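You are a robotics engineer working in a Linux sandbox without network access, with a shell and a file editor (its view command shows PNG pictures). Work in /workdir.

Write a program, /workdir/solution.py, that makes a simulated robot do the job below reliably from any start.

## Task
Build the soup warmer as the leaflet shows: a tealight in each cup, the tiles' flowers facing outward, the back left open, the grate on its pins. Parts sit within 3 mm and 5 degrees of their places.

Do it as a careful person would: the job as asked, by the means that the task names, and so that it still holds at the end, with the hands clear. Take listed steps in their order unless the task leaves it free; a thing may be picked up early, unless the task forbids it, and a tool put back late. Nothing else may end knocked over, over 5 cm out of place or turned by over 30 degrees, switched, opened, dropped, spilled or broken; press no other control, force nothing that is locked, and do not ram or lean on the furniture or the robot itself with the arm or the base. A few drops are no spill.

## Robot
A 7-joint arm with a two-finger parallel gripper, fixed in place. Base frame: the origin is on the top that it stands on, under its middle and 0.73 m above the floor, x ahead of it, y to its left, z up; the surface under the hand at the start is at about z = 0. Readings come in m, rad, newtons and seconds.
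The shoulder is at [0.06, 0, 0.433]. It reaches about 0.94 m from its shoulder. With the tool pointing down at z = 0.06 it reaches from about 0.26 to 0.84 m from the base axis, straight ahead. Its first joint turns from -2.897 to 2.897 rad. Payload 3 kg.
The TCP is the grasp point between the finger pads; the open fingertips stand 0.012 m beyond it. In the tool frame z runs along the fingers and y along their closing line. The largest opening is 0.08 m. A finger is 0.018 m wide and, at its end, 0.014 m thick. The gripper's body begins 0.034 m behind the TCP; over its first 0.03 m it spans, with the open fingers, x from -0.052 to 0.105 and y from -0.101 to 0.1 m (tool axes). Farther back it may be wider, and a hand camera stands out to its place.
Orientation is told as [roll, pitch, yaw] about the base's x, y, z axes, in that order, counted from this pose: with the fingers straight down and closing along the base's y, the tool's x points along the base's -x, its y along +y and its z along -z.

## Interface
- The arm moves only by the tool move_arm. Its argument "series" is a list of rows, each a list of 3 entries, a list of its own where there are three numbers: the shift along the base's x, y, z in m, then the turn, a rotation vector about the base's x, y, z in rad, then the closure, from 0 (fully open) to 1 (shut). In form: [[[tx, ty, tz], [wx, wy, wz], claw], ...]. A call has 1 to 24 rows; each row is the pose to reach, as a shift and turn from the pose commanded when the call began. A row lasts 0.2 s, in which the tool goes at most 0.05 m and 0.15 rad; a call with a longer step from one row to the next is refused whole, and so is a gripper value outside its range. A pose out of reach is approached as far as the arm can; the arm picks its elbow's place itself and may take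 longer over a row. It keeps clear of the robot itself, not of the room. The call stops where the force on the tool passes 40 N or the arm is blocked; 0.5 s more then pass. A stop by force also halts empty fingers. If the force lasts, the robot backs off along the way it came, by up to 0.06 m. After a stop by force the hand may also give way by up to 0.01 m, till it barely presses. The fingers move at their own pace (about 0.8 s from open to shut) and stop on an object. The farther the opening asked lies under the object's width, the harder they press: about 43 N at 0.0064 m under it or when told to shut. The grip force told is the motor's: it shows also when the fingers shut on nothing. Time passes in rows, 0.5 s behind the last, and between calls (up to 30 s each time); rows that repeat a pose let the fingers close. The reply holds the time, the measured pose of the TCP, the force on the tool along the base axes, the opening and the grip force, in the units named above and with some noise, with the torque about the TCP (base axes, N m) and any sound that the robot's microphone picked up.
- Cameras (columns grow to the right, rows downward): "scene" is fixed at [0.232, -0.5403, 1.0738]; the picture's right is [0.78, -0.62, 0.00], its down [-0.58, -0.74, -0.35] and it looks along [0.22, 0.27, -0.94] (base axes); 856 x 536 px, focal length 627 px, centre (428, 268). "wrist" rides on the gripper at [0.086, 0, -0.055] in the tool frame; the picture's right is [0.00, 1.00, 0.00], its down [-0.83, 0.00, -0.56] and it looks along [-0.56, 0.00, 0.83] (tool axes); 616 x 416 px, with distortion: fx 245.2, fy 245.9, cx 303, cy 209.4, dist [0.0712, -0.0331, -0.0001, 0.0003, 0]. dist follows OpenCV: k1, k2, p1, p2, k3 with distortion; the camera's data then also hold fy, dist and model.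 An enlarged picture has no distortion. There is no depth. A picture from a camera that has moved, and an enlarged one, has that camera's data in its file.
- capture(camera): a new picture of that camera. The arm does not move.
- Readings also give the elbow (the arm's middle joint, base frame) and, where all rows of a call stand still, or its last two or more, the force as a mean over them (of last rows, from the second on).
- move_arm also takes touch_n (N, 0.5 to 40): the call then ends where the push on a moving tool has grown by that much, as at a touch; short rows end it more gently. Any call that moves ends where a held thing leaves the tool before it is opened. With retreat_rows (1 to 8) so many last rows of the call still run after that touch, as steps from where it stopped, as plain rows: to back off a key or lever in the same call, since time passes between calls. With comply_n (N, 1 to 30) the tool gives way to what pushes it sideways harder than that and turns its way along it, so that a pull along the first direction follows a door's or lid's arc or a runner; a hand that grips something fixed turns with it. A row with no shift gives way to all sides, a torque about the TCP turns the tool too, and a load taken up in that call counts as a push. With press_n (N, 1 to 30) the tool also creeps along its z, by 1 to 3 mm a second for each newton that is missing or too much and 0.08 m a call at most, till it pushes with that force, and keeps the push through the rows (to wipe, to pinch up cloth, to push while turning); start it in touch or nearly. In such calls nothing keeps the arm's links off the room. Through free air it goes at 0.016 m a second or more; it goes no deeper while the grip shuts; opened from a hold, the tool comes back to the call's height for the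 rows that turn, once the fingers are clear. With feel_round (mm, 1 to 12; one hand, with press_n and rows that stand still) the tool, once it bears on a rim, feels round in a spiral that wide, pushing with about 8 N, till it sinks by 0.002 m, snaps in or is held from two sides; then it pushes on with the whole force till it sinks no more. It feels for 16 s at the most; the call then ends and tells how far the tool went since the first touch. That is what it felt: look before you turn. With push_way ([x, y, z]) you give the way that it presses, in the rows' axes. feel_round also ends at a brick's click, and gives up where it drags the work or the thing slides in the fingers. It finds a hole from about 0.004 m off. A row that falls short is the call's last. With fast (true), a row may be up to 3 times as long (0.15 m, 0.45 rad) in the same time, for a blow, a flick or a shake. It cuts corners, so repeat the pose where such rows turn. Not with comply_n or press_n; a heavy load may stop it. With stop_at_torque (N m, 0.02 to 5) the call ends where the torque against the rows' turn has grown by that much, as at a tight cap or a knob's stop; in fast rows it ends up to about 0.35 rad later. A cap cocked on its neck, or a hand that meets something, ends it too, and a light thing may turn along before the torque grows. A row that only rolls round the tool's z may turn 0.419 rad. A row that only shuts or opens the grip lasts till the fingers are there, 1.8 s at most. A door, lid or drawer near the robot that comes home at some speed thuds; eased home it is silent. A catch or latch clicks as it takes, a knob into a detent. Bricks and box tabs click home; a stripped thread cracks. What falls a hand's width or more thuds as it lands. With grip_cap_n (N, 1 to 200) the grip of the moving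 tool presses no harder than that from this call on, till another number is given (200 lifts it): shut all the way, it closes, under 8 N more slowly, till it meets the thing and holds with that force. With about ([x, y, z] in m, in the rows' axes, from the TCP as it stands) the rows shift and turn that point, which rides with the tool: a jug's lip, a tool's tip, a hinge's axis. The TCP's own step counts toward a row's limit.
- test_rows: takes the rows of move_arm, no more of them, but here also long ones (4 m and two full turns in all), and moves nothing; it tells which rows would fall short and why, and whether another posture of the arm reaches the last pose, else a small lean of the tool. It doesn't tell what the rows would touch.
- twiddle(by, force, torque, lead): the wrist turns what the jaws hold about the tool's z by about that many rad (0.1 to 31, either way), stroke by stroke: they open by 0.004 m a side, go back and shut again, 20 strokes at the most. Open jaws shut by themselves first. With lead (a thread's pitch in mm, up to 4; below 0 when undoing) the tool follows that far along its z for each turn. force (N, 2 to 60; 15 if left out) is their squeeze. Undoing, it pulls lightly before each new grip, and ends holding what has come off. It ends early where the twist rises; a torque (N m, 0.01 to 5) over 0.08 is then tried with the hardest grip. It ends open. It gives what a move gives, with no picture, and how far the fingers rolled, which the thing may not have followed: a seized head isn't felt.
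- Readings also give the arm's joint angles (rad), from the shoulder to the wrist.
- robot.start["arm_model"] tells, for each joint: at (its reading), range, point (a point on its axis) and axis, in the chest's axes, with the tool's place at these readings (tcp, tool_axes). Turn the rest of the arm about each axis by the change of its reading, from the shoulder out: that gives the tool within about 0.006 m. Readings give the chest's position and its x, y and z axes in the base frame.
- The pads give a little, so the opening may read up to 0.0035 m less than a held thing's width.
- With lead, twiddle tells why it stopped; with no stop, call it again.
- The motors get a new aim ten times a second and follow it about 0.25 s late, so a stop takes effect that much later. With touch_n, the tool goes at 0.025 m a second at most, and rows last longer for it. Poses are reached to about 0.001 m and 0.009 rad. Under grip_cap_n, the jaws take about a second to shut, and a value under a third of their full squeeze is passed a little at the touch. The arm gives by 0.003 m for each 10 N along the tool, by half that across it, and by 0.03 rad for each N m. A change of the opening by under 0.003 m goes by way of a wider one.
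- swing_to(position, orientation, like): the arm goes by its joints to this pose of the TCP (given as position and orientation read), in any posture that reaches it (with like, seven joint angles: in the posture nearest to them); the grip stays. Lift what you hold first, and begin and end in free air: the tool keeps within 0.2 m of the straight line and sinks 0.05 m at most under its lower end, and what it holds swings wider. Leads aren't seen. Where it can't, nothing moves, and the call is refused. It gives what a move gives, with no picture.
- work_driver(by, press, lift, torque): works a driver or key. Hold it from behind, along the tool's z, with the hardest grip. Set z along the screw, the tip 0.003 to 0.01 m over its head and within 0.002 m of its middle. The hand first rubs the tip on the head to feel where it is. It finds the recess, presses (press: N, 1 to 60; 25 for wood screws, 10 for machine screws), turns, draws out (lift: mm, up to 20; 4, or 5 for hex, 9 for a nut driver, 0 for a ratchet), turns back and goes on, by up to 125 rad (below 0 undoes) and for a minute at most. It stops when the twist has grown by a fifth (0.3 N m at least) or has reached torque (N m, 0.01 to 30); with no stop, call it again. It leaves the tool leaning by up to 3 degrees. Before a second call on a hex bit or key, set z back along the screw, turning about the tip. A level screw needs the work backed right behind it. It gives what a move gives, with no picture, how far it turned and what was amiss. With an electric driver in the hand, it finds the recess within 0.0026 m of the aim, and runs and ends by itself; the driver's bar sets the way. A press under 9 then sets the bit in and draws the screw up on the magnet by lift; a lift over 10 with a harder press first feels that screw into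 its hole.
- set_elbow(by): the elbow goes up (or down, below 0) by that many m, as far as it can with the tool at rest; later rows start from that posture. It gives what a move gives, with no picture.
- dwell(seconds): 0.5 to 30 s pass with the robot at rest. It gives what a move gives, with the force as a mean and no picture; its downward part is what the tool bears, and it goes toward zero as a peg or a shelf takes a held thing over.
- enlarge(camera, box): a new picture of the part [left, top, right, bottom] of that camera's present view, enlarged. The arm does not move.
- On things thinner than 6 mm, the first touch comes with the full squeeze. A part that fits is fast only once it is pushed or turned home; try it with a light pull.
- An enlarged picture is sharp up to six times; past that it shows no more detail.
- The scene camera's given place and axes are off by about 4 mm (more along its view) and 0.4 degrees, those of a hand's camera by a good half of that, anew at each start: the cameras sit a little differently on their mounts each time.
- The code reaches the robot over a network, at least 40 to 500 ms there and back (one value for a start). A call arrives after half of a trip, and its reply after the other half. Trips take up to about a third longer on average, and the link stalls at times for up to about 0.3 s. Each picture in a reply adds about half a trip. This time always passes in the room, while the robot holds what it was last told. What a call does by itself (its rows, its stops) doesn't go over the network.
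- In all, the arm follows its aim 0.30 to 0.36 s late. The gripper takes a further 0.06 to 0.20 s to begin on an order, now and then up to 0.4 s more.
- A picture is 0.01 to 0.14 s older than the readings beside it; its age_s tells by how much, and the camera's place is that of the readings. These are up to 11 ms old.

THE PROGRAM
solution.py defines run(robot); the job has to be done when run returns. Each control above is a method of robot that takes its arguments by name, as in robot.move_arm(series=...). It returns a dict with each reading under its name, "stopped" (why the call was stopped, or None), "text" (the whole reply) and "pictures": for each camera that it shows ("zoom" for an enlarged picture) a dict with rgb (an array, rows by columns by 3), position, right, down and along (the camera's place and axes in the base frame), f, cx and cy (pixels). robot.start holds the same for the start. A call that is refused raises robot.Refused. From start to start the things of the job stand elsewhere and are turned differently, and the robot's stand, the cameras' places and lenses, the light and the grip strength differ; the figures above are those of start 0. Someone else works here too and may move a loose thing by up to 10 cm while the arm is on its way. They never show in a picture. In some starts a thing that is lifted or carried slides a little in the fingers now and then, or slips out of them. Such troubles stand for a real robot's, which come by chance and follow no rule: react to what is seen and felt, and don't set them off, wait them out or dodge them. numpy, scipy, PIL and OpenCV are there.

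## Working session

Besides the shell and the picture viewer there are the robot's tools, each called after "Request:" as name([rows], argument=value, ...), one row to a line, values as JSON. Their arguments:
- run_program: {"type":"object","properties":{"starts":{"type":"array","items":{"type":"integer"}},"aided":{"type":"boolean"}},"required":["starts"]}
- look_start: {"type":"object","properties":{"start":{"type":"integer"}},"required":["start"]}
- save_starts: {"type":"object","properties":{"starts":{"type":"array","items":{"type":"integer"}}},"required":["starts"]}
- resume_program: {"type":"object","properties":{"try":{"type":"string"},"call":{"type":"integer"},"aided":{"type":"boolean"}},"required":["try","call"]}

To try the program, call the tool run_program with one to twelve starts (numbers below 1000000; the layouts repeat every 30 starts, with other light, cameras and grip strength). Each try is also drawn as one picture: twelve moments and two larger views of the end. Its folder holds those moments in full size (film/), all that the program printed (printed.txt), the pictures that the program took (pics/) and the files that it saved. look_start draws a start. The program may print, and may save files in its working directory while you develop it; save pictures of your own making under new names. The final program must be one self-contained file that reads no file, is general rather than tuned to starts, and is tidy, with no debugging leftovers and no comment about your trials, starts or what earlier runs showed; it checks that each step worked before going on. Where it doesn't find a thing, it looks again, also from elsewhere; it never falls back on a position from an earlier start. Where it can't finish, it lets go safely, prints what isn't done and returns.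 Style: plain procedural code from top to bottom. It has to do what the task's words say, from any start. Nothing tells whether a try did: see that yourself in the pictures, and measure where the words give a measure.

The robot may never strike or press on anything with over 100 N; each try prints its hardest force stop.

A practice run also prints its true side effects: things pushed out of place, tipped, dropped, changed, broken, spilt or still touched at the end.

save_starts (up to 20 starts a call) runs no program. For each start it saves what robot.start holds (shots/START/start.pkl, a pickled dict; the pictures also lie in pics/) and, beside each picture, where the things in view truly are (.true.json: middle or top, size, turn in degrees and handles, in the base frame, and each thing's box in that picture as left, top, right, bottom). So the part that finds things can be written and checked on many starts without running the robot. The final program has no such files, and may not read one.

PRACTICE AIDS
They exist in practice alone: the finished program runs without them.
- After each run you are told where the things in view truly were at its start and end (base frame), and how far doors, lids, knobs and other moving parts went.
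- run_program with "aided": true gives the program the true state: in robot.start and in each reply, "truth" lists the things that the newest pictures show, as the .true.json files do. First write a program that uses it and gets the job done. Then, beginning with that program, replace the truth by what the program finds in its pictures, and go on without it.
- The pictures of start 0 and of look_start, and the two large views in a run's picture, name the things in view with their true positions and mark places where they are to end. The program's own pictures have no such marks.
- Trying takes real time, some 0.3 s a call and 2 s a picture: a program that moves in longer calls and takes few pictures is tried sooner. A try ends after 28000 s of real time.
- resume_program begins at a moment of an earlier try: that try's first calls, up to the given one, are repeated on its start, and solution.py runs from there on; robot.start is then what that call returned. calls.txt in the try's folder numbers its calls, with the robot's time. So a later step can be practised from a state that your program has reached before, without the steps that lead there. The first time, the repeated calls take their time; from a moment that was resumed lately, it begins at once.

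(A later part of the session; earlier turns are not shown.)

```bash
cd /workdir && ls && wc -l src/*.py && cat dev/build.sh && awk 'length>110 {print FILENAME": "FNR": "length}' src/*.py && cat dev/flip.py
```

```text
dev
pics
runs
shots
solution.py
src
start0
v
  312 src/1_geometry.py
  601 src/2_vision.py
  314 src/3_arm.py
  181 src/4_plan.py
  403 src/5_job.py
 1811 total
#!/bin/bash
# dev/build.sh [final]
cd /workdir
cat src/*.py > solution.py
[ "$1" = final ] || cat dev/dbg.py $2 >> solution.py
python3 -m py_compile solution.py && wc -l solution.py; rm -rf __pycache__
src/4_plan.py: 30: 112

# harness: turns one cup and one tealight upside down (or on its side) with the program's own turning, then forgets it
FL = dict(todo=["cup", "tealight"], part=None, turns=0)
_choose0, _ends0, _set0 = choose, ends_told_apart, set_down
def choose(kind):
    if kind == "post": return world.update(surveys=9)
    if kind in FL["todo"] and not FL["part"]:
        FL["todo"].remove(kind); p = min(loose(kind), key=lambda p: np.linalg.norm(p["pose"][:2, 3]))
        p["pose"] = p["pose"] @ frame(pitch=np.pi); FL.update(part=kind, turns=QUARTERS[int(world["wood"][2] * 1e4 + len(FL["todo"])) % len(QUARTERS)]); log("FAKE", kind, FL["turns"])
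    if FL["part"]:
        plans = ways_to_take([p for p in loose(kind) if overturned(p)])
        if plans:
            r = min(plans, key=lambda plan: plan["cost"]); _choose(r, None, kind); return r
        FL["part"] = None
    return _choose0(kind)
def ends_told_apart(part, view):
    r = _ends0(part, view); log("ENDS", part["kind"], "flipped" if r is not part["pose"] else "kept", fmt(part["pose"]), vs_truth(part["kind"], part["pose"]))
    return part["pose"] if FL["part"] else r
def set_down(spots):
    part = world["held"]; _set0(spots)
    if FL["part"] and not world["held"]:
        FL["turns"] -= 1
        if not FL["turns"]:
            FL["part"] = None; part["pose"] = frame(part["pose"][:3, 3] + [0.02, -0.02, 0.1]); log("FORGET"); lose(part)
```

```bash
cd /workdir && cat src/1_geometry.py src/2_vision.py
```

```text
"""Builds the soup warmer: cups, tealights, posts, tiles, grate, in the leaflet's order.

Parts are found by their colours in the hand camera's pictures and measured by fitting their
edges. Each is looked at again before it is gripped, in the fingers before it is put in, and in
its place afterwards. Lengths are in metres, and poses are 4 x 4 matrices. A part's frame is at its
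middle; the hand's frame is at the TCP, with z toward the wrist and x away from the camera.
"""
from contextlib import suppress

import cv2
import numpy as np
from scipy import ndimage
from scipy.spatial.transform import Rotation

MM = 0.001
DEG = np.pi / 180
world = {}


# ---------------------------------------------------------------- poses

def frame(place=(0, 0, 0), yaw=0.0, pitch=0.0, roll=0.0):
    pose = np.eye(4)
    pose[:3, :3] = Rotation.from_euler("xyz", [roll, pitch, yaw]).as_matrix()
    pose[:3, 3] = place
    return pose


def nudge(step):
    """The pose made of a shift and a rotation vector; rows of them give as many poses."""
    pose = np.tile(np.eye(4), (*step.shape[:-1], 1, 1))
    pose[..., :3, :3] = Rotation.from_rotvec(step[..., 3:6]).as_matrix()
    pose[..., :3, 3] = step[..., :3]
    return pose


def shifted(pose, x=0.0, y=0.0, z=0.0):
    moved = pose.copy()
    moved[..., :3, 3] += (x, y, z)
    return moved


def turned(pose, turn):
    """A pose turned on the spot by a rotation vector in the base axes."""
    moved = pose.copy()
    moved[:3, :3] = Rotation.from_rotvec(turn).as_matrix() @ pose[:3, :3]
    return moved


def difference(target, pose):
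    """The shift and the rotation vector, in the base axes, that lead from pose to target."""
    turn = Rotation.from_matrix(target[:3, :3] @ pose[:3, :3].T).as_rotvec()
    return target[:3, 3] - pose[:3, 3], turn


def apply(pose, points):
    return np.asarray(points) @ pose[:3, :3].T + pose[:3, 3]


def heading(pose):
    return np.arctan2(-pose[..., 0, 1], pose[..., 1, 1])


def tilt(pose):
    return np.arccos(np.clip(pose[..., 2, 2], -1, 1))


def apart(first, second):
    return np.linalg.norm(first[:3, 3] - second[:3, 3])


def askew(first, second):
    return np.linalg.norm(difference(first, second)[1])


def unit(vectors):
    return vectors / (np.linalg.norm(vectors, axis=-1, keepdims=True) + 1e-12)


inv = np.linalg.inv


# ---------------------------------------------------------------- shapes (given in mm)

def box(x, y, z):
    """A solid: its middle, its half sizes and whether it is round."""
    spans = np.array([x, y, z], float) * MM
    return spans.mean(1), np.abs(spans[:, 1] - spans[:, 0]) / 2, False


def cylinder(radius, z):
    return box((-radius, radius), (-radius, radius), z)[:2] + (True,)


def ring(count):
    angles = np.arange(count) * 2 * np.pi / count
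    return np.c_[np.cos(angles), np.sin(angles), np.zeros(count)]


def corners(solid):
    middle, half, is_round = solid
    plan = ring(16) if is_round else np.array([[1, 1, 0], [-1, 1, 0], [-1, -1, 0], [1, -1, 0]])
    return middle + half * np.vstack([plan + [0, 0, 1], plan - [0, 0, 1]])


def within(solids, points):
    inside = np.zeros(len(points), bool)
    for middle, half, is_round in solids:
        local = np.abs(points - middle) / half
        inside |= (local < 1).all(1) & (not is_round or np.hypot(local[:, 0], local[:, 1]) < 1)
    return inside


def edge_samples(points, tangents, first, second, bevel):
    """Rows of point, tangent, the normals of the two faces that meet there, and edge radius."""
    columns = np.broadcast_arrays(points, tangents, first, second)
    return np.c_[np.hstack(columns), np.full(len(points), bevel * MM)]


def circle_edges(middle, radius, count, up=1, side=1, bevel=0.0):
    """The rim of a round body (side 1), or a line on a flat face (side 0)."""
    out, face = ring(count), np.array([0.0, 0.0, up])
    return edge_samples((np.array(middle) + radius * out) * MM, np.cross(face, out), face,
                        out if side else face, bevel)


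def rectangle_edges(middle, half, spacing):
    """The outline of a rectangle on a face that looks up."""
    points = corners((np.array(middle) * MM, np.array([*half, 0]) * MM, False))[:4]
    lines = []
    for start, end in zip(points, np.roll(points, 1, 0)):
        count = max(2, round(np.linalg.norm(end - start) / MM / spacing))
        along = (np.arange(count)[:, None] + 1) / (count + 1)
        lines.append(edge_samples(start + along * (end - start), unit(end - start),
                                  [0, 0, 1], [0, 0, 1], 0))
    return np.vstack(lines)


def box_edges(solids, spacing, bevel, least=3):
    """The outer edges of a body made of boxes."""
    lines, axes = [], np.eye(3)
    for middle, half, _ in solids:
        for axis in range(3):
            count = max(least, round(2 * half[axis] / MM / spacing))
            along = (2 * (np.arange(count)[:, None] + 1) / (count + 1) - 1) * axes[axis]
            for first in (axes[axis - 1], -axes[axis - 1]):
                for second in (axes[axis - 2], -axes[axis - 2]):
                    points = middle + half * (along + first + second)
                    seam = within(solids, points + 0.1 * MM * (first - second))
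                    seam |= within(solids, points + 0.1 * MM * (second - first))
                    lines.append(edge_samples(points, axes[axis], first, second, bevel)[~seam])
    return np.vstack(lines)


def skin(solids, spacing):
    """Samples of a body's surface: rows of point and outward normal, as long as the area it stands for."""
    rows = []
    for middle, half, is_round in solids:
        counts = np.ceil(2 * half / MM / spacing).astype(int)
        for normal in np.vstack([np.eye(3), -np.eye(3)]):
            steps = [[side] if side else (2 * np.arange(count) + 1) / count - 1
                     for side, count in zip(normal, counts)]
            grid = np.stack(np.meshgrid(*steps), -1).reshape(-1, 3)
            normals = np.tile(normal * 4 * half[normal == 0].prod() / len(grid), (len(grid), 1))
            if is_round and not normal[2]:
                grid[:, :2] = unit(grid[:, :2])
                normals = grid * [1, 1, 0] * np.linalg.norm(normals[0]) * np.pi / 4
            points = middle + half * grid
            outer = ~within(solids, points + 0.1 * MM * unit(normals))
            outer &= within(solids, points - 0.1 * MM * unit(normals))
            rows.append(np.c_[points, normals][outer])
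    return np.vstack(rows)


def faces(samples, *sides):
    """The samples on the top (side 1) or on the bottom (side -1)."""
    return samples[np.isin(np.sign(samples[:, 5]), sides)]


def tile_skin():
    """A tile is beige but for its face, which is white with pink flowers."""
    samples = skin(TILE, 5.6)
    face = samples[:, 4] < 0
    along, up = samples[:, [0, 2]].T / MM
    bloom = np.any([np.hypot(along - x, up) < radius for x, radius in FLOWERS], axis=0)
    return dict(pink=samples[face & bloom] * [1, 1, 1, 3, 3, 3], glaze=samples[face & ~bloom],
                beige=samples[~face])


def posed_edges(pose, edges):
    directions = edges[:, 3:12].reshape(-1, 3) @ pose[:3, :3].T
    return np.c_[apply(pose, edges[:, :3]), directions.reshape(-1, 9), edges[:, 12]]


SIGNS = [(-1, -1), (1, -1), (1, 1), (-1, 1)]
SOCKETS = [(65 * x, 65 * y) for x, y in SIGNS]
RECESSES = [(-28, 0), (28, 0)]
LABEL = (0, -75.6, 11.2)
FLOWERS = [(-31, 9), (0, 13), (31, 9)]
TILE_FACE = frame((0, -2 * MM, 0), roll=90 * DEG)

BASE = [box((-82.5, 82.5), (-82.5, 82.5), (-11, 11))]
CUP = [cylinder(22.2, (-9, 9))]
TEALIGHT = [cylinder(19, (-8, 8))]
POST = [box((2.5 * x, 10 * x), (2.5 * y, 10 * y), (-25.5, 28.5)) for x, y in SIGNS] + [
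    box((-5, 5), (-5, 5), (-25.5, 28.5)), box((-7, 7), (-7, 7), (-35.3, -25.5)),
    cylinder(3.5, (28.5, 36.5))]
TILE = [box((-59.5, 59.5), (-2, 2), (-25, 25))]
GRATE = [box(x, (-57, 57), (-4.5, 4.5)) for x in ((-74, -57), (-36, -28), (-4, 4), (28, 36), (57, 74))] + [
    box((-74, 74), (57 * side, 74 * side), (-4.5, 4.5)) for side in (-1, 1)]

# For each kind: its solids, half size, how many turns about its z look alike, how many the kit
# holds, its skin by colours, and its edges.
KINDS = {
    "base": dict(
        solids=BASE, half=(82.5, 82.5, 11), alike=4, count=1,
        skin=dict(slate=faces(skin(BASE, 9), 1)),
        edges=np.vstack([box_edges(BASE, 7, 0.7), rectangle_edges(LABEL, (25.2, 4.6), 5)]
                        + [rectangle_edges((x, y, 10.8), (7.4, 7.4), 3) for x, y in SOCKETS])),
    "cup": dict(
        solids=CUP, half=(22.2, 22.2, 9), alike=24, count=2,
        skin=dict(gold=skin(CUP, 4.5)),
        edges=np.vstack([circle_edges((0, 0, 9), 22.2, 60, bevel=0.3),
                         circle_edges((0, 0, -7.5), 22.2, 60, up=-1, bevel=0.3)])),
    "tealight": dict(
        solids=TEALIGHT, half=(19, 19, 8), alike=24, count=2,
        skin=dict(white=faces(skin(TEALIGHT, 3), 1, -1)),
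        edges=np.vstack([circle_edges((0, 0, 8), 19, 60, bevel=0.3),
                         circle_edges((0, 0, -8), 19, 40, up=-1, bevel=0.8)])),
    "post": dict(
        solids=POST, half=(10, 10, 36.5), alike=4, count=4,
        skin=dict(copper=skin([box((-10, 10), (-10, 10), (-25.5, 28.5))] + POST[-2:], 4.5)),
        edges=box_edges(POST[:-1], 2.5, 0.3)),
    "tile": dict(
        solids=TILE, half=(59.5, 2, 25), alike=1, count=3,
        skin=tile_skin(),
        edges=np.vstack([box_edges([box((-59.5, 59.5), (-2.1, 2.1), (-25, 25))], 6, 0.4, least=9)] + [
            posed_edges(TILE_FACE, circle_edges((x, 0, 0), 0.33 * radius, 12, side=0))
            for x, radius in FLOWERS])),
    "grate": dict(
        solids=GRATE, half=(74, 74, 4.5), alike=2, count=1,
        skin=dict(black=skin(GRATE, 9)),
        edges=box_edges(GRATE, 5, 0.3)),
}
ROUND = ("cup", "tealight")

# Where the parts belong, in the frame of the base and in the leaflet's order.
SLOTS = {
    "cup": [frame((x * MM, y * MM, 15.5 * MM)) for x, y in RECESSES],
    "tealight": [frame((x * MM, y * MM, 24 * MM)) for x, y in RECESSES],
    "post": [frame((x * MM, y * MM, 36.5 * MM)) for x, y in SOCKETS],
    "tile": [frame(yaw=yaw * DEG) @ frame((0, -65 * MM, 36 * MM)) for yaw in (0, 90, -90)],
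    "grate": [frame((0, 0, 69.5 * MM))],
}

# For each kind: its width between the fingers, how deep it enters its seat, how far above its seat
# the fingers may stop it, and how far above its seat it counts as in.
WIDTH = dict(cup=44.4 * MM, tealight=38 * MM, post=20 * MM, tile=4 * MM, grate=8 * MM)
DEPTH = dict(cup=4.5 * MM, tealight=9 * MM, post=11 * MM, tile=54 * MM, grate=8 * MM)
DROP = dict(cup=0, tealight=3.5 * MM, post=0, tile=0, grate=0)
SLACK = dict(cup=2.2 * MM, tealight=5.5 * MM, post=5 * MM, tile=20 * MM, grate=4 * MM)


def extent(kind, margin=0.0):
    return corners((0, np.array(KINDS[kind]["half"]) * MM + margin, kind in ROUND))


def alike(kind, pose):
    """All poses that look like this one. A tile looks the same with its other long edge up."""
    if kind == "tile":
        return [pose, pose @ frame(pitch=np.pi)]
    count = KINDS[kind]["alike"]
    return [pose @ frame(yaw=k * 2 * np.pi / count) for k in range(count)]


def overturned(part):
    """Tells whether a cup or a tealight lies on its side or upside down."""
    return part["kind"] in ROUND and tilt(part["pose"]) > 55 * DEG


def height_under(kind, pose):
    """How far a part reaches below its middle."""
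    half, up = np.array(KINDS[kind]["half"]) * MM, np.abs(pose[..., 2, :3])
    if kind in ROUND:
        return half[0] * np.hypot(up[..., 0], up[..., 1]) + half[2] * up[..., 2]
    return up @ half


def levelled(kind, pose):
    """The nearest pose in which a part rests squarely on one of its sides."""
    up = pose[2, :3]
    side = np.eye(3)[np.abs(up).argmax()] * np.sign(up)
    if kind in ROUND and not side[2]:
        side = unit(up * [1, 1, 0])
    axis = pose[:3, :3] @ np.cross(side, up)
    return turned(pose, unit(axis) * np.arcsin(np.linalg.norm(axis)))


def finger_solids(gap):
    inner = gap / MM / 2
    return [box((-width, width), (side * inner, side * (inner + thickness)), z)
            for side in (-1, 1)
            for width, thickness, z in ((9, 14.5, (-12, 6)), (10, 21, (6, 20)), (11, 27, (20, 36)))]


HAND = [box((-19, 19), (-103, 103), (34, 44)), box((-24, 24), (-103, 103), (44, 60)),
        box((-32, 32), (-103, 103), (60, 105)), box((30, 54), (-24, 24), (45, 88)),
        box((-105, -75), (-20, 20), (48, 66)), box((-113, -30), (-20, 20), (64, 98)),
        cylinder(48, (105, 200))]
PALM = box((-17, 17), (-100, 100), (35.5, 100))
PLINTH = box((-195, 153), (-136, 216), (0, 101))
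ROBOT = [box((-195, 153), (-136, 216), (68, 101)), box((-70, 160), (-100, 100), (101, 330))]


# ---------------------------------------------------------------- pictures

def given_camera(picture):
    pose = np.eye(4)
    pose[:3] = np.array([picture[key] for key in ("right", "down", "along", "position")]).T
    pose[:3, :3] = Rotation.from_matrix(pose[:3, :3]).as_matrix()
    return pose


def learn_lens(picture):
    world["lens"] = dict(f=picture["f"], centre=np.array([picture["cx"], picture["cy"]]),
                         size=np.array(picture["rgb"].shape[1::-1]),
                         hand_in_camera=inv(given_camera(picture)) @ world["hand"])


def make_view(picture):
    """A picture without distortion, with its camera's pose and the pixels that show the table."""
    rgb, f, centre = picture["rgb"], picture["f"], np.array([picture["cx"], picture["cy"]]) - 0.5
    covered = np.zeros(rgb.shape[:2], np.uint8)
    if "dist" in picture:
        lens = np.array([[f, 0, centre[0]], [0, picture["fy"], centre[1]], [0, 0, 1]])
        plain = np.array([[f, 0, centre[0]], [0, f, centre[1]], [0, 0, 1]])
        maps = cv2.initUndistortRectifyMap(lens, np.array(picture["dist"], float), None, plain,
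                                           rgb.shape[1::-1], cv2.CV_32FC1)
        rgb = cv2.remap(rgb, *maps, cv2.INTER_CUBIC, borderMode=cv2.BORDER_REPLICATE)
        covered = cv2.remap(covered, *maps, cv2.INTER_NEAREST, borderValue=1)
    given = given_camera(picture)
    lab = cv2.cvtColor(rgb.astype(np.float32) / 255, cv2.COLOR_RGB2Lab)
    logs = np.log(cv2.GaussianBlur(rgb.astype(np.float32), (0, 0), 0.7) + 6)
    view = dict(given=given, f=f, centre=centre, size=np.array(rgb.shape[1::-1]), gap=world["gap"],
                hand=given @ world["lens"]["hand_in_camera"], lab=cv2.GaussianBlur(lab, (0, 0), 0.8),
                tones=np.dstack([-np.diff(logs, axis=2), logs.mean(2)]))
    for solid in ROBOT:
        paint_solid(covered, view, np.eye(4), solid)
    view["inside"] = cv2.dilate(covered, np.ones((5, 5), np.uint8)) == 0
    for solid in finger_solids(view["gap"]) + HAND[:2]:
        paint_solid(covered, view, view["hand"], solid)
    if world["held"]:
        for solid in KINDS[world["held"]["kind"]]["solids"]:
            paint_solid(covered, view, world["held"]["pose"], solid)
    view["open"] = cv2.dilate(covered, np.ones((7, 7), np.uint8)) == 0
< truncated lines 356-621 >
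...oss).sum(1)

    for stage, shrink in enumerate((1, 1, 0.6, 0.35, 0.2, 0.1, 0.1)):
        pose, world["mount"] = current(step)
        if stage in (0, 2, 5):
            edges = [visible_edges(part, pose, view) for view in views]
        matches = []
        for view, (points, tangents, outline) in zip(views, edges):
            if len(points):
                scale = pixels_per_metre(view, pose[:3, 3])
                span = max(2.0, shrink * reach * scale, 0.5 * MM * scale)
                along = tangents @ pose[:3, :3].T
                pixels, normal, strength = match_edges(view, apply(pose, points), along, span)
                worth = 40 / max(len(points), 50) / (0.7 ** 2 + (0.2 * MM * scale) ** 2)
                trust = worth * np.clip(strength / 3 - 0.2, 0, 1) * np.where(outline, 1, 0.3)
                matches.append((view, points, pixels, normal, strength, outline, trust,
                                np.full(len(points), span)))
        if not matches:
            break
        strength, outline, trust, span = map(np.concatenate, list(zip(*matches))[4:])
        miss = misses(step)
        slopes = np.array([misses(step + 1e-5 * axis) - miss for axis in np.eye(len(step))]).T / 1e-5
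        change = np.zeros(len(step))
        for _ in range(5):
            weight = trust / (1 + ((miss + slopes @ change) / (0.25 * span)) ** 2)
            normal_matrix = slopes.T @ (weight[:, None] * slopes) + np.diag(sigma ** -2.0)
            change = -np.linalg.solve(normal_matrix, slopes.T @ (weight * miss) + step / sigma ** 2)
        step = step + change
        good = (np.abs(miss + slopes @ change) < 0.5 * span) & (strength > 1.5)
        share = good[outline].sum() / max(outline.sum(), 25)
    pose, world["mount"] = current(step)
    return pose, share


def views_of(views, place, radius):
    """The pictures that show something of the surroundings of a place."""
    around = place + radius * np.vstack([ring(8), ring(8) / 2])[None]
    return [view for view in views if sample(view["open"], project(view, around)).mean() > 0.2]


def colour_maps(part, views, place, colours=None):
    """For each picture and each colour of a part: where it shows near a place, and where it could."""
    kind, maps = part["kind"], []
    for view in views:
        eye, covered = camera_of(view)[:3, 3], np.zeros(view["open"].shape, np.uint8)
        for other in world["parts"]:
            nearer = np.linalg.norm(other["pose"][:3, 3] - eye) < np.linalg.norm(place - eye)
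            if other is not part and (other["kind"] == kind or nearer and other["kind"] in ("post", "tile")):
                paint(covered, project(view, apply(other["pose"], extent(other["kind"]))), 1)
        blur = np.clip(1.2 * MM * pixels_per_metre(view, place), 0.5, 12)
        for colour, samples in KINDS[kind]["skin"].items():
            shown = np.any([shows(view, name) for name in colours or [colour]], axis=0)
            clear = view["open"] & (covered == 0)
            if colour in NEUTRAL:
                clear &= shown | ~shows(view, NEUTRAL[colour])
            layers = cv2.GaussianBlur(np.dstack([shown & clear, clear]).astype(np.float32), (0, 0), blur)
            maps.append((view, np.linalg.norm(place - eye), samples.astype(np.float32), layers))
    return maps


def coverage(maps, poses):
    """For each pose, the areas of the part's skin that show its colour, are in sight, and face a camera."""
    areas = np.zeros((3, len(poses)))
    for view, distance, samples, layers in maps:
        local = (inv(camera_of(view)) @ poses)[:, :3].astype(np.float32)
        points = local[:, :, :3] @ samples[:, :3].T + local[:, :, 3:]
        pixels = points[:, :2] * (view["f"] / np.maximum(points[:, 2:], MM))
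        found = sample(layers, pixels.transpose(0, 2, 1) + view["centre"].astype(np.float32))
        away = local[:, None, :, 3] / np.linalg.norm(local[:, None, :, 3], axis=2, keepdims=True) ** 3
        facing = np.maximum(-(away @ local[:, :, :3])[:, 0] @ samples[:, 3:].T, 0) * distance ** 2
        areas += [(facing * found[..., 0]).sum(1), (facing * found[..., 1]).sum(1), facing.sum(1)]
    return areas


def agreement(maps, poses):
    shown, in_sight, _ = coverage(maps, poses)
    return 2 * shown - in_sight


def colour_share(part, views, pose, colours=None):
    """The share of a part's place in the pictures that shows its colour, or nan if out of sight."""
    shown, in_sight, facing = coverage(colour_maps(part, views, pose[:3, 3], colours), pose[None])[:, 0]
    return shown / in_sight if in_sight * len(views) > 0.4 * facing else np.nan


def search(kind, maps, poses, spread):
    """Of these poses and others that stray from the best by less and less, the one that agrees best."""
    for shrink in 0.75 ** np.arange(12 if spread[3] else 6):
        poses[:, 2, 3] = np.maximum(poses[:, 2, 3], height_under(kind, poses) - MM)
        best = poses[np.argsort(-agreement(maps, poses))[:40 if spread[3] else 12]]
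        poses = np.repeat(best, 20, axis=0)
        steps = world["chance"].normal(size=(len(poses), 6)) * spread * shrink
        poses[:, :3, :3] = nudge(steps)[:, :3, :3] @ poses[:, :3, :3]
        poses[:, :3, 3] += steps[:, :3]
        poses[::20] = best
    return best[0]


def scattered(kind, turns, near, radius, count):
    """Poses with these turns, strewn about a place and set down on the table, a mat or the base."""
    poses = np.array(turns)[world["chance"].integers(len(turns), size=count)]
    offsets = unit(world["chance"].normal(size=(count, 2))) * np.sqrt(world["chance"].random((count, 1)))
    poses[:, :2, 3] = near[:2] + radius * offsets
    ground = lookup(world["ground"], poses[:, :3, 3])
    for part in parts_of("base") if kind != "base" else ():
        ground[within(BASE, apply(inv(part["pose"]), poses[:, :3, 3]) * [1, 1, 0])] = 22 * MM
    poses[:, 2, 3] = ground + height_under(kind, poses) + (8 * MM * (ground > 0) if kind == "grate" else 0)
    return poses


def usual_turns(kind):
    turns = [frame(yaw=yaw * DEG) for yaw in range(0, 360 // KINDS[kind]["alike"], 3)]
    if kind == "post":
        turns += [frame(yaw=yaw * DEG, pitch=90 * DEG) for yaw in range(0, 360, 3)]
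    return turns[:1] if kind in ROUND else turns


def is_level(kind, pose):
    return askew(levelled(kind, pose), pose) < 3.5 * DEG


def fit_resting(part, views, pose, reach=3 * MM):
    """Fits a part that rests on something. Gives its pose and how well edges and colours agree."""
    kind = part["kind"]
    if is_level(kind, pose):
        pose, lean = levelled(kind, pose), 0.05 * DEG if kind == "base" else 0.5 * DEG
    else:
        lean = 3 * DEG
    rise = 0.05 * MM if kind == "base" else 2 * MM if len(views) > 1 else 0.7 * MM
    pose, share = fit(part, views, pose, [reach, reach, rise, lean, lean, 5 * DEG], reach)
    sunk = lookup(world["ground"], pose[:3, 3]) + height_under(kind, pose) - pose[2, 3]
    if 0 < sunk < 2 * MM and kind != "base":
        pose = shifted(pose, z=sunk)
    return pose, share + min(np.nan_to_num(colour_share(part, views, pose)), share + 0.2)


def locate(part, views, near, radius):
    """The best pose for a part near a place, be it standing, lying or leaning, and its merit."""
    kind, place = part["kind"], np.array([near[0], near[1], 20 * MM])
    close = 1 < len(views) < 5
    views = views_of(views, place, radius)
    maps, turns = colour_maps(part, views, place), usual_turns(kind)
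    starts = scattered(kind, turns, near, radius, min(300 * len(turns), 3000))
    if "pose" in part:
        starts[::2] = part["pose"]
    stray = [4 * MM, 4 * MM, 2 * MM * (len(views) > 1 and kind != "base"), 0, 0, 4 * DEG]
    guesses = [search(kind, maps, starts, stray)]
    if kind == "base":
        pose = label_in_front(part, views, fit_resting(part, views, guesses[0], 8 * MM)[0])
        pose, merit = fit_resting(part, views, pose)
        return pose, merit + 0.35
    last = [other["pose"] for other in world["lost"] + [part] if other["kind"] == kind and "pose" in other]
    last = [pose for pose in last if np.linalg.norm(pose[:2, 3] - near[:2]) < radius + 60 * MM]
    free = [pose for pose in seats(kind).values() if np.linalg.norm(pose[:2, 3] - near[:2]) < radius]
    pose, merit = best_fit(part, views, guesses + last + free)
    if merit > 1.7 or not close:
        return pose, merit
    turns = nudge(np.c_[np.zeros((3000, 3)), Rotation.random(3000, world["chance"]).as_rotvec()])
    starts = scattered(kind, turns, near, radius, 9000)
    starts[::3, 2, 3] += 60 * MM * world["chance"].random(3000)
    guesses = [search(kind, maps, np.vstack([starts, guesses + last]), [5 * MM] * 3 + [12 * DEG] * 3)]
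    guesses += [pose @ nudge(step) for pose in last
                for step in world["chance"].normal(size=(12, 6)) * ([4 * MM] * 3 + [3 * DEG] * 3)]
    if kind in ROUND:
        # Which end is the top shows only from close by.
        up = last[-1][:3, 2] if last else np.array([0, 0, 1])
        guesses = [guess @ frame(pitch=np.pi * (guess[:3, 2] @ up < 0)) for guess in guesses]
    other, other_merit = best_fit(part, views, guesses)
    return (other, other_merit) if other_merit > merit + 0.05 else (pose, merit)


def best_fit(part, views, guesses):
    poses = [pose for guess in guesses for pose in ends_swapped(part["kind"], guess)]
    return max((fit_resting(part, views, pose) for pose in poses), key=lambda result: result[1])


def ends_swapped(kind, pose):
    """A pose, and for a fallen post also the one that points the other way."""
    return [pose, pose @ frame(pitch=np.pi)] if kind == "post" and tilt(pose) > 0.5 else [pose]


def ends_told_apart(part, view):
    """A round part's pose as a close view shows it: its bottom is plain, its top has a wick or a hollow."""
    pose, (radius, _, height) = part["pose"], np.array(KINDS[part["kind"]]["half"]) * MM
    facing = unit(camera_of(view)[:3, 3] - pose[:3, 3]) @ pose[:3, 2]
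    across = np.linspace(-radius, radius, 81)
    face = np.dstack(np.meshgrid(across, across, height * np.sign(facing)))
    light = sample(view["tones"][..., 2], project(view, apply(pose, face)))
    detail = np.abs(cv2.GaussianBlur(light, (0, 0), 1) - cv2.GaussianBlur(light, (0, 0), 3))
    plain = np.percentile(detail[np.hypot(face[..., 0], face[..., 1]) < 0.65 * radius], 99.5) < 0.05
    return pose @ frame(pitch=np.pi) if abs(facing) > 0.4 and plain == (facing > 0) else pose


def label_in_front(part, views, pose):
    """The base's pose, turned by right angles so that its front is where the label shows."""
    label = np.array([[[x, LABEL[1] + y, LABEL[2]] for x in range(-24, 25, 4)] for y in (-3, 0, 3)]) * MM
    poses = alike("base", pose)
    scores = [sum(sample(shows(view, "gold"), project(view, apply(pose, label))).sum() for view in views)
              - askew(pose, part.get("pose", pose)) for pose in poses]
    return poses[np.argmax(scores)]


# ---------------------------------------------------------------- the list of parts

# The colours that give a part away: at what height and how widely they show (mm), how much they
# count, and how much of them may show on other things.
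CLUES = dict(slate=(22, 36, 1, 0), black=(24, 36, 1, 0), gold=(15, 12, 1, 0), white=(21, 10, 1, 0),
             copper=(15, 6, 1, 0), pink=(28, 6, 3, 0), beige=(12, 12, 1, 0.4))


def parts_of(kind):
    return [part for part in world["parts"] if part["kind"] == kind]


def loose(kind):
    return [part for part in parts_of(kind) if part["slot"] is None and part is not world["held"]]


def missing(kind):
    return KINDS[kind]["count"] - len(parts_of(kind))


def base():
    return parts_of("base")[0]


def seats(kind):
    """The poses of the places that are still free for a kind, by their numbers."""
    taken = [part["slot"] for part in parts_of(kind)]
    return {slot: base()["pose"] @ pose for slot, pose in enumerate(SLOTS[kind]) if slot not in taken}


def take_seat(part):
    """Counts a part as built in if it was measured in a free place. Tells whether it was."""
    kind, pose = part["kind"], part["pose"]
    for slot, seat in seats(kind).items():
        skew = tilt(pose) if kind in ROUND else min(askew(pose, like) for like in alike(kind, seat))
        if apart(pose, seat) < 2.5 * MM and skew < 4.5 * DEG:
            part.update(slot=slot, pose=seat)
    return part["slot"] is not None


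def lose(part):
    """Strikes a part off the list, and notes where to look for it."""
    world["parts"] = [other for other in world["parts"] if other is not part]
    world["lost"].append(part)


def unexplained(kind, colour, views):
    """A map of how likely a part of this kind, other than the known ones, shows a colour in each cell."""
    masks = []
    for view in views:
        known = np.zeros(view["open"].shape, np.uint8)
        for part in world["parts"]:
            if part["kind"] in (kind, "tile", "grate"):
                for solid in KINDS[part["kind"]]["solids"]:
                    paint_solid(known, view, part["pose"], solid)
            elif part["kind"] == "base" and kind == "cup":
                paint_solid(known, view, part["pose"], box((-42, 42), (-84, -70), (-11, 11)))
        masks.append(shows(view, colour) & (cv2.dilate(known, np.ones((5, 5), np.uint8)) == 0))
    height, blur, gain, floor = CLUES[colour]
    marked, seen = votes(views, masks, height * MM)
    likely = marked / (seen + 0.3) * (cv2.dilate(world["tall"], disc(14 * MM)) == 0)
    if colour == "beige":
        likely *= world["holders"] == 0
    likely[(MAP_POINTS[..., 0] < -0.05) | (np.linalg.norm(MAP_POINTS, axis=2) > 0.98)] = 0
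    paint(likely, cells(corners(PLINTH) * [0.9, 1.12, 1]), 0)
    return gain * (cv2.GaussianBlur(likely, (0, 0), blur * MM / CELL) - floor)


def discover(kind, views):
    """Adds the missing parts of a kind that the pictures show. Gives the places that stay in doubt."""
    size, doubts = 14 * MM if kind == "tile" else max(KINDS[kind]["half"][0], 18) * MM, []
    clues = [colour for colour in KINDS[kind]["skin"] if colour in CLUES]
    likely, tried = None, np.zeros(MAP_POINTS.shape[:2], np.uint8)
    while views and missing(kind) and len(doubts) < 4:
        if likely is None:
            likely = np.max([unexplained(kind, colour, views) for colour in clues], axis=0)
        likely *= 1 - tried
        if likely.max() < 0.15:
            break
        near = MAP_POINTS[np.unravel_index(likely.argmax(), likely.shape)]
        paint(tried, cells(near + 1.6 * size * ring(12)[:, :2]), 1)
        part = dict(kind=kind, slot=None, failures=max([0] + [lost["failures"] for lost in world["lost"]]))
        part["pose"], merit = locate(part, views, near, max(size, 36 * MM))
        if merit < FOUND or any(apart(part["pose"], other["pose"]) < 15 * MM for other in parts_of(kind)):
            doubts.append(near)
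        else:
            world["parts"].append(part)
            likely = None
            if kind != "base":
                take_seat(part)
    return doubts
```

```bash
cd /workdir && sed -n 40,312p src/2_vision.py
```

```text
    if world["held"]:
        for solid in KINDS[world["held"]["kind"]]["solids"]:
            paint_solid(covered, view, world["held"]["pose"], solid)
    view["open"] = cv2.dilate(covered, np.ones((7, 7), np.uint8)) == 0
    return view


def camera_of(view):
    return view["given"] @ world["mount"]


def project(view, points, camera=None):
    camera = camera_of(view) if camera is None else camera
    local = (np.asarray(points) - camera[:3, 3]) @ camera[:3, :3]
    return view["centre"] + view["f"] * local[..., :2] / np.maximum(local[..., 2:], MM)


def pixels_per_metre(view, point):
    camera = camera_of(view)
    return view["f"] / max((point - camera[:3, 3]) @ camera[:3, 2], MM)


def paint(image, points, value):
    hull = cv2.convexHull(np.round(np.clip(points, -1e4, 1e4) * 16).astype(np.int32))
    cv2.fillConvexPoly(image, hull, value, cv2.LINE_8, 4)


def paint_solid(image, view, pose, solid):
    """Paints what a solid covers in a picture; what lies behind the camera is cut off."""
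    camera, points = camera_of(view), apply(pose, corners(solid))
    depth = (points - camera[:3, 3]) @ camera[:3, 2] - 20 * MM
    front, back = depth > 0, depth <= 0
    if front.any():
        share = depth[front, None] / (depth[front, None] - depth[back])
        cuts = points[front, None] + share[..., None] * (points[back] - points[front, None])
        paint(image, project(view, np.vstack([points[front], cuts.reshape(-1, 3)])), 1)


def sample(image, pixels):
    """The image's values at these pixels (rows by columns by 2), 0 outside it."""
    pixels = np.clip(pixels, -1e4, 1e4).astype(np.float32)
    return cv2.remap(image.astype(np.float32, copy=False), pixels, None, cv2.INTER_LINEAR)


def shows(view, colour):
    """Where a picture shows a colour. Colours are told by how they differ from the table's."""
    if "colours" not in view:
        red, yellow, light = np.moveaxis(view["tones"] - world["wood"], 2, 0)
        view["colours"] = colours = dict(
            wood=(np.abs(red) < 0.06) & (np.abs(yellow) < 0.11),
            blue=(red < -0.225) & (yellow < -0.25) & (light > -1.2),
            slate=(np.abs(red + 0.18) < 0.045) & (np.abs(yellow + 0.33) < 0.07) & (light > -1.1),
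            white=(np.abs(red + 0.12) < 0.055) & (np.abs(yellow + 0.21) < 0.07) & (light > -0.7),
            black=(light < -0.95) & (yellow < -0.12) & (red < 0.05),
            copper=(red - 0.45 * yellow > 0.13) & (yellow > -0.15) & (red > 0.1),
            gold=(yellow - 1.6 * red > 0.22) & (yellow > -0.1),
            pink=(red > 0.08) & (yellow < -0.25),
            glaze=(red > -0.17) & (np.abs(yellow + 0.24) < 0.08) & (light > -0.7),
            beige=(np.abs(red + 0.03) < 0.055) & (np.abs(yellow + 0.11) < 0.05))
        colours["foreign"] = ~colours["wood"] & ~colours["blue"]
    return view["colours"][colour] & view["open"]


# ---------------------------------------------------------------- the map of the table

CELL = 2 * MM
MAP_CORNER = np.array([-0.25, -0.85])
MAP_POINTS = MAP_CORNER + CELL * np.dstack(np.meshgrid(np.arange(700), np.arange(850)))


def cells(points):
    return (np.asarray(points)[..., :2] - MAP_CORNER) / CELL


def lookup(grid, points):
    index = np.rint(cells(points)).astype(int)
    return grid[np.clip(index[..., 1], 0, grid.shape[0] - 1), np.clip(index[..., 0], 0, grid.shape[1] - 1)]


def disc(radius):
    size = 2 * round(radius / CELL) + 1
    return cv2.getStructuringElement(cv2.MORPH_ELLIPSE, (size, size))


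def map_to_picture(view, height):
    """The homography from the cells of the map, at a height, to a picture's pixels."""
    lens = np.array([[view["f"], 0, view["centre"][0]], [0, view["f"], view["centre"][1]], [0, 0, 1]])
    plane = np.array([[CELL, 0, MAP_CORNER[0]], [0, CELL, MAP_CORNER[1]], [0, 0, height], [0, 0, 1]])
    return lens @ inv(camera_of(view))[:3] @ plane


def votes(views, masks, height):
    """For each cell of the map at a height: how many pictures mark it, and how many see it."""
    total = 0
    for view, mask in zip(views, masks):
        total += cv2.warpPerspective(np.dstack([mask, view["open"]]).astype(np.float32),
                                     map_to_picture(view, height), MAP_POINTS.shape[1::-1],
                                     flags=cv2.INTER_LINEAR | cv2.WARP_INVERSE_MAP)
    return total[..., 0], total[..., 1]


def cover_tall_things(view):
    """Leaves out of a picture what may be the leaflet with its drawings, or lies off the table."""
    for height in np.arange(-10 * MM, min(0.28, camera_of(view)[2, 3] - 20 * MM), 30 * MM):
        view["open"] &= cv2.warpPerspective(world["tall"], map_to_picture(view, height), tuple(view["size"]),
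                                            borderValue=1) < 10 * MM
    return view


def learn_wood(views):
    """The table's colour: the commonest warm one within the arm's reach."""
    ahead = MAP_POINTS[::5, ::5]
    ahead = ahead[(ahead[..., 0] > 0.2) & (np.linalg.norm(ahead, axis=2) < 0.8)]
    ahead = np.c_[ahead, np.zeros(len(ahead))][None]
    seen = [(view, project(view, ahead)) for view in views]
    tones = np.vstack([sample(view["tones"], at)[sample(view["open"], at) == 1] for view, at in seen])
    warmth = tones[:, 0] + tones[:, 1]
    wood = np.median(tones[warmth > np.percentile(warmth, 70)], axis=0)
    for _ in range(4):
        wood = np.median(tones[np.abs(tones[:, :2] - wood[:2]).max(1) < 0.05], axis=0)
    world["wood"] = wood


def most(views, colours, height, radius):
    """The cells where most pictures show one of these colours, but for specks under a radius."""
    masks = [np.any([shows(view, colour) for colour in colours], axis=0) for view in views]
    marked, seen = votes(views, masks, height)
    return cv2.morphologyEx((marked > 0.5 * seen + 0.1).astype(np.uint8), cv2.MORPH_OPEN, disc(radius))


def outlines(grid):
    """The outlines of a map's patches, the largest first."""
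    found = cv2.findContours(grid, cv2.RETR_EXTERNAL, cv2.CHAIN_APPROX_SIMPLE)[0]
    return sorted(found, key=cv2.contourArea)[::-1]


def map_mats(views):
    blue, mats = most(views, ["blue"], 8 * MM, 2 * MM), np.zeros(MAP_POINTS.shape[:2], np.uint8)
    near_blue = cv2.dilate(blue, disc(30 * MM)) & most(views, ["blue", "black"], 8 * MM, 0)
    joined = cv2.morphologyEx(blue | near_blue, cv2.MORPH_OPEN, disc(6 * MM))
    for outline in outlines(cv2.morphologyEx(joined, cv2.MORPH_CLOSE, disc(8 * MM)))[:2]:
        if cv2.contourArea(cv2.convexHull(outline)) * CELL ** 2 > 0.02:
            paint(mats, cv2.boxPoints(cv2.minAreaRect(outline)), 1)
    world["ground"] = mats * np.float32(8 * MM)


def map_holders(views):
    """The low wooden holders on the mats."""
    wood = most(views, ["wood"], 19 * MM, 0) & cv2.erode((world["ground"] > 0).astype(np.uint8), disc(8 * MM))
    world["holders"] = cv2.dilate(wood, disc(2 * MM)) * np.float32(21 * MM)


def map_tall_things(views):
    """All that lies off the table, and whatever large thing stands on it, is kept clear of."""
    table = most(views, ["wood"], 0, 12 * MM) | (world["ground"] > 0)
    for part in parts_of("base"):
        paint(table, cells(apply(part["pose"], 1.3 * corners(BASE[0]))), 1)
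    paint(table, cells(1.15 * corners(PLINTH)), 1)
    top = np.zeros_like(table)
    paint(top, outlines(cv2.morphologyEx(table, cv2.MORPH_CLOSE, disc(10 * MM)))[0][:, 0], 1)
    other = (1 - top) | ((1 - table) & most(views, ["foreign"], 0, 0))
    tall = cv2.morphologyEx(other, cv2.MORPH_CLOSE, disc(4 * MM))
    tall = cv2.morphologyEx(tall, cv2.MORPH_OPEN, disc(50 * MM))
    tall = cv2.morphologyEx(cv2.dilate(tall, disc(22 * MM)) & other, cv2.MORPH_OPEN, disc(4 * MM))
    world["tall"] = tall * np.float32(0.28)
    patches, count = ndimage.label(tall & cv2.erode(top, disc(30 * MM)))
    if count:
        leaflet = patches == np.bincount(patches[patches > 0]).argmax()
        world["tall"][leaflet] = np.minimum(15 * MM + 2 * depth_behind_front(MAP_POINTS[leaflet]), 0.28)


def depth_behind_front(points):
    """How far points lie behind their longest edge that faces the robot. The leaflet leans back from it."""
    ways = ring(180)[:, :2]
    depths = points @ ways[ways @ unit(points.mean(0)) > 0.8].T
    depths -= depths.min(0)
    return depths[:, (depths < 12 * MM).sum(0).argmax()]


# ---------------------------------------------------------------- fitting a part to pictures

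# A part counts as found where the shares of its outline and of its colour that show add up to this.
FOUND = 1.25
# What counts neither for nor against a colour: things stand on the base, and shaded beige is like wood.
NEUTRAL = dict(slate="foreign", beige="wood")


def hidden(points, eye, pose, solids):
    """Which points have one of these solids between them and the eye."""
    back = inv(pose)
    points, eye = apply(back, points), apply(back, eye)
    ray = eye - points + 1e-9
    covered = np.zeros(len(points), bool)
    for middle, half, is_round in solids:
        start = points - middle
        low, high = (-half - start) / ray, (half - start) / ray
        near, far = np.minimum(low, high).max(1), np.maximum(low, high).min(1)
        if is_round:
            a, b = (ray[:, :2] ** 2).sum(1), (ray[:, :2] * start[:, :2]).sum(1)
            root = np.sqrt(np.maximum(b * b - a * ((start[:, :2] ** 2).sum(1) - half[0] ** 2), 0))
            near, far = np.maximum(near, (-b - root) / a), np.minimum(far, (root - b) / a)
        covered |= (near < far) & (far > 0) & (near < 1)
    return covered


def visible_edges(part, pose, view):
    """The edge samples that a picture should show: points and tangents, and which are outlines."""
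    model, eye = KINDS[part["kind"]], camera_of(view)[:3, 3]
    edges = posed_edges(pose, model["edges"])
    points, tangents, first, second, bevel = np.split(edges, [3, 6, 9, 12], axis=1)
    sight = unit(eye - points)
    facing = np.c_[(first * sight).sum(1), (second * sight).sum(1)]
    flat = (first * second).sum(1) > 0.5
    sheer = (facing.min(1) < 0.03) | flat
    across = unit(np.cross(tangents, sight))
    across *= np.sign((across * (first + second)).sum(1))[:, None]
    shown = points + bevel * (np.where(sheer[:, None], across, unit(first + second)) - first - second)
    behind = points + across * 2 / pixels_per_metre(view, pose[:3, 3]) - 0.2 * sight
    outline = flat | sheer & ~hidden(behind, eye, pose, model["solids"])
    pixels = project(view, shown)
    keep = (facing.max(1) > np.where(flat, 0.3, 0.02)) & (np.abs((tangents * sight).sum(1)) < 0.95)
    keep &= ((pixels > 6) & (pixels < view["size"] - 7)).all(1)
    keep &= sample(view["inside"], pixels[None])[0] > 0.99
    if part["kind"] in ("base", "grate"):
        keep &= outline
    probe = points + 0.4 * MM * (first + second)
    keep &= ~hidden(probe, eye, pose, model["solids"])
    keep &= ~hidden(probe + 0.5 * MM * sight, eye, view["hand"], finger_solids(view["gap"] + MM) + [PALM])
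    for other in world["parts"]:
        if other is not part and apart(other["pose"], pose) < 0.2:
            keep &= ~hidden(probe, eye, other["pose"], KINDS[other["kind"]]["solids"])
    back = inv(pose)
    return apply(back, shown[keep]), tangents[keep] @ back[:3, :3].T, outline[keep]


def match_edges(view, points, tangents, reach):
    """For each sample the clearest edge within reach across it: its pixel, normal and strength."""
    pixels = project(view, points)
    along = unit(project(view, points + 0.1 * MM * tangents) - pixels)
    normal = along[:, ::-1] * [-1, 1]
    steps = np.arange(-np.ceil(reach) - 1, np.ceil(reach) + 1.1, 0.5)
    line = pixels[:, None] + steps[:, None] * normal[:, None]
    profile = sum(sample(view["lab"], line + k * along[:, None]) for k in (-1.5, 0, 1.5)) / 3
    slope = np.linalg.norm((profile[:, 2:] - profile[:, :-2]) * [1, 1.6, 1.6], axis=2)
    before, here, after = slope[:, :-2], slope[:, 1:-1], slope[:, 2:]
    peaks = np.where((here >= before) & (here >= after), here, 0)
    best = np.argmax(peaks * np.exp(-(steps[2:-2] / reach) ** 2), axis=1)
    before, here, after, strength = (a[np.arange(len(best)), best] for a in (before, here, after, peaks))
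    offset = steps[2:-2][best] + 0.25 * np.clip((before - after) / (before - 2 * here + after - 1e-9), -1, 1)
    return pixels + offset[:, None] * normal, normal, strength


def fit(part, views, pose, sigma, reach=3 * MM, pivot=None):
    """Moves a pose until the part's edges meet those in the pictures.

    sigma tells how far it may be off, along and about the axes of pivot; with six more entries the
    camera's mount is fitted too. Gives the pose and the share of its outline that is seen there.
    """
    pivot = frame(pose[:3, 3]) if pivot is None else pivot
    local, mount, sigma = inv(pivot) @ pose, world["mount"], np.array(sigma)
    step, share = np.zeros(len(sigma)), 0.0

    def current(step):
        return pivot @ nudge(step) @ local, mount @ nudge(step[6:]) if len(step) > 6 else mount

    def misses(step):
        pose, seat = current(step)
        across = [(project(view, apply(pose, points), view["given"] @ seat) - pixels) * normal
                  for view, points, pixels, normal, *_ in matches]
        return np.vstack(across).sum(1)

    for stage, shrink in enumerate((1, 1, 0.6, 0.35, 0.2, 0.1, 0.1)):
        pose, world["mount"] = current(step)
```

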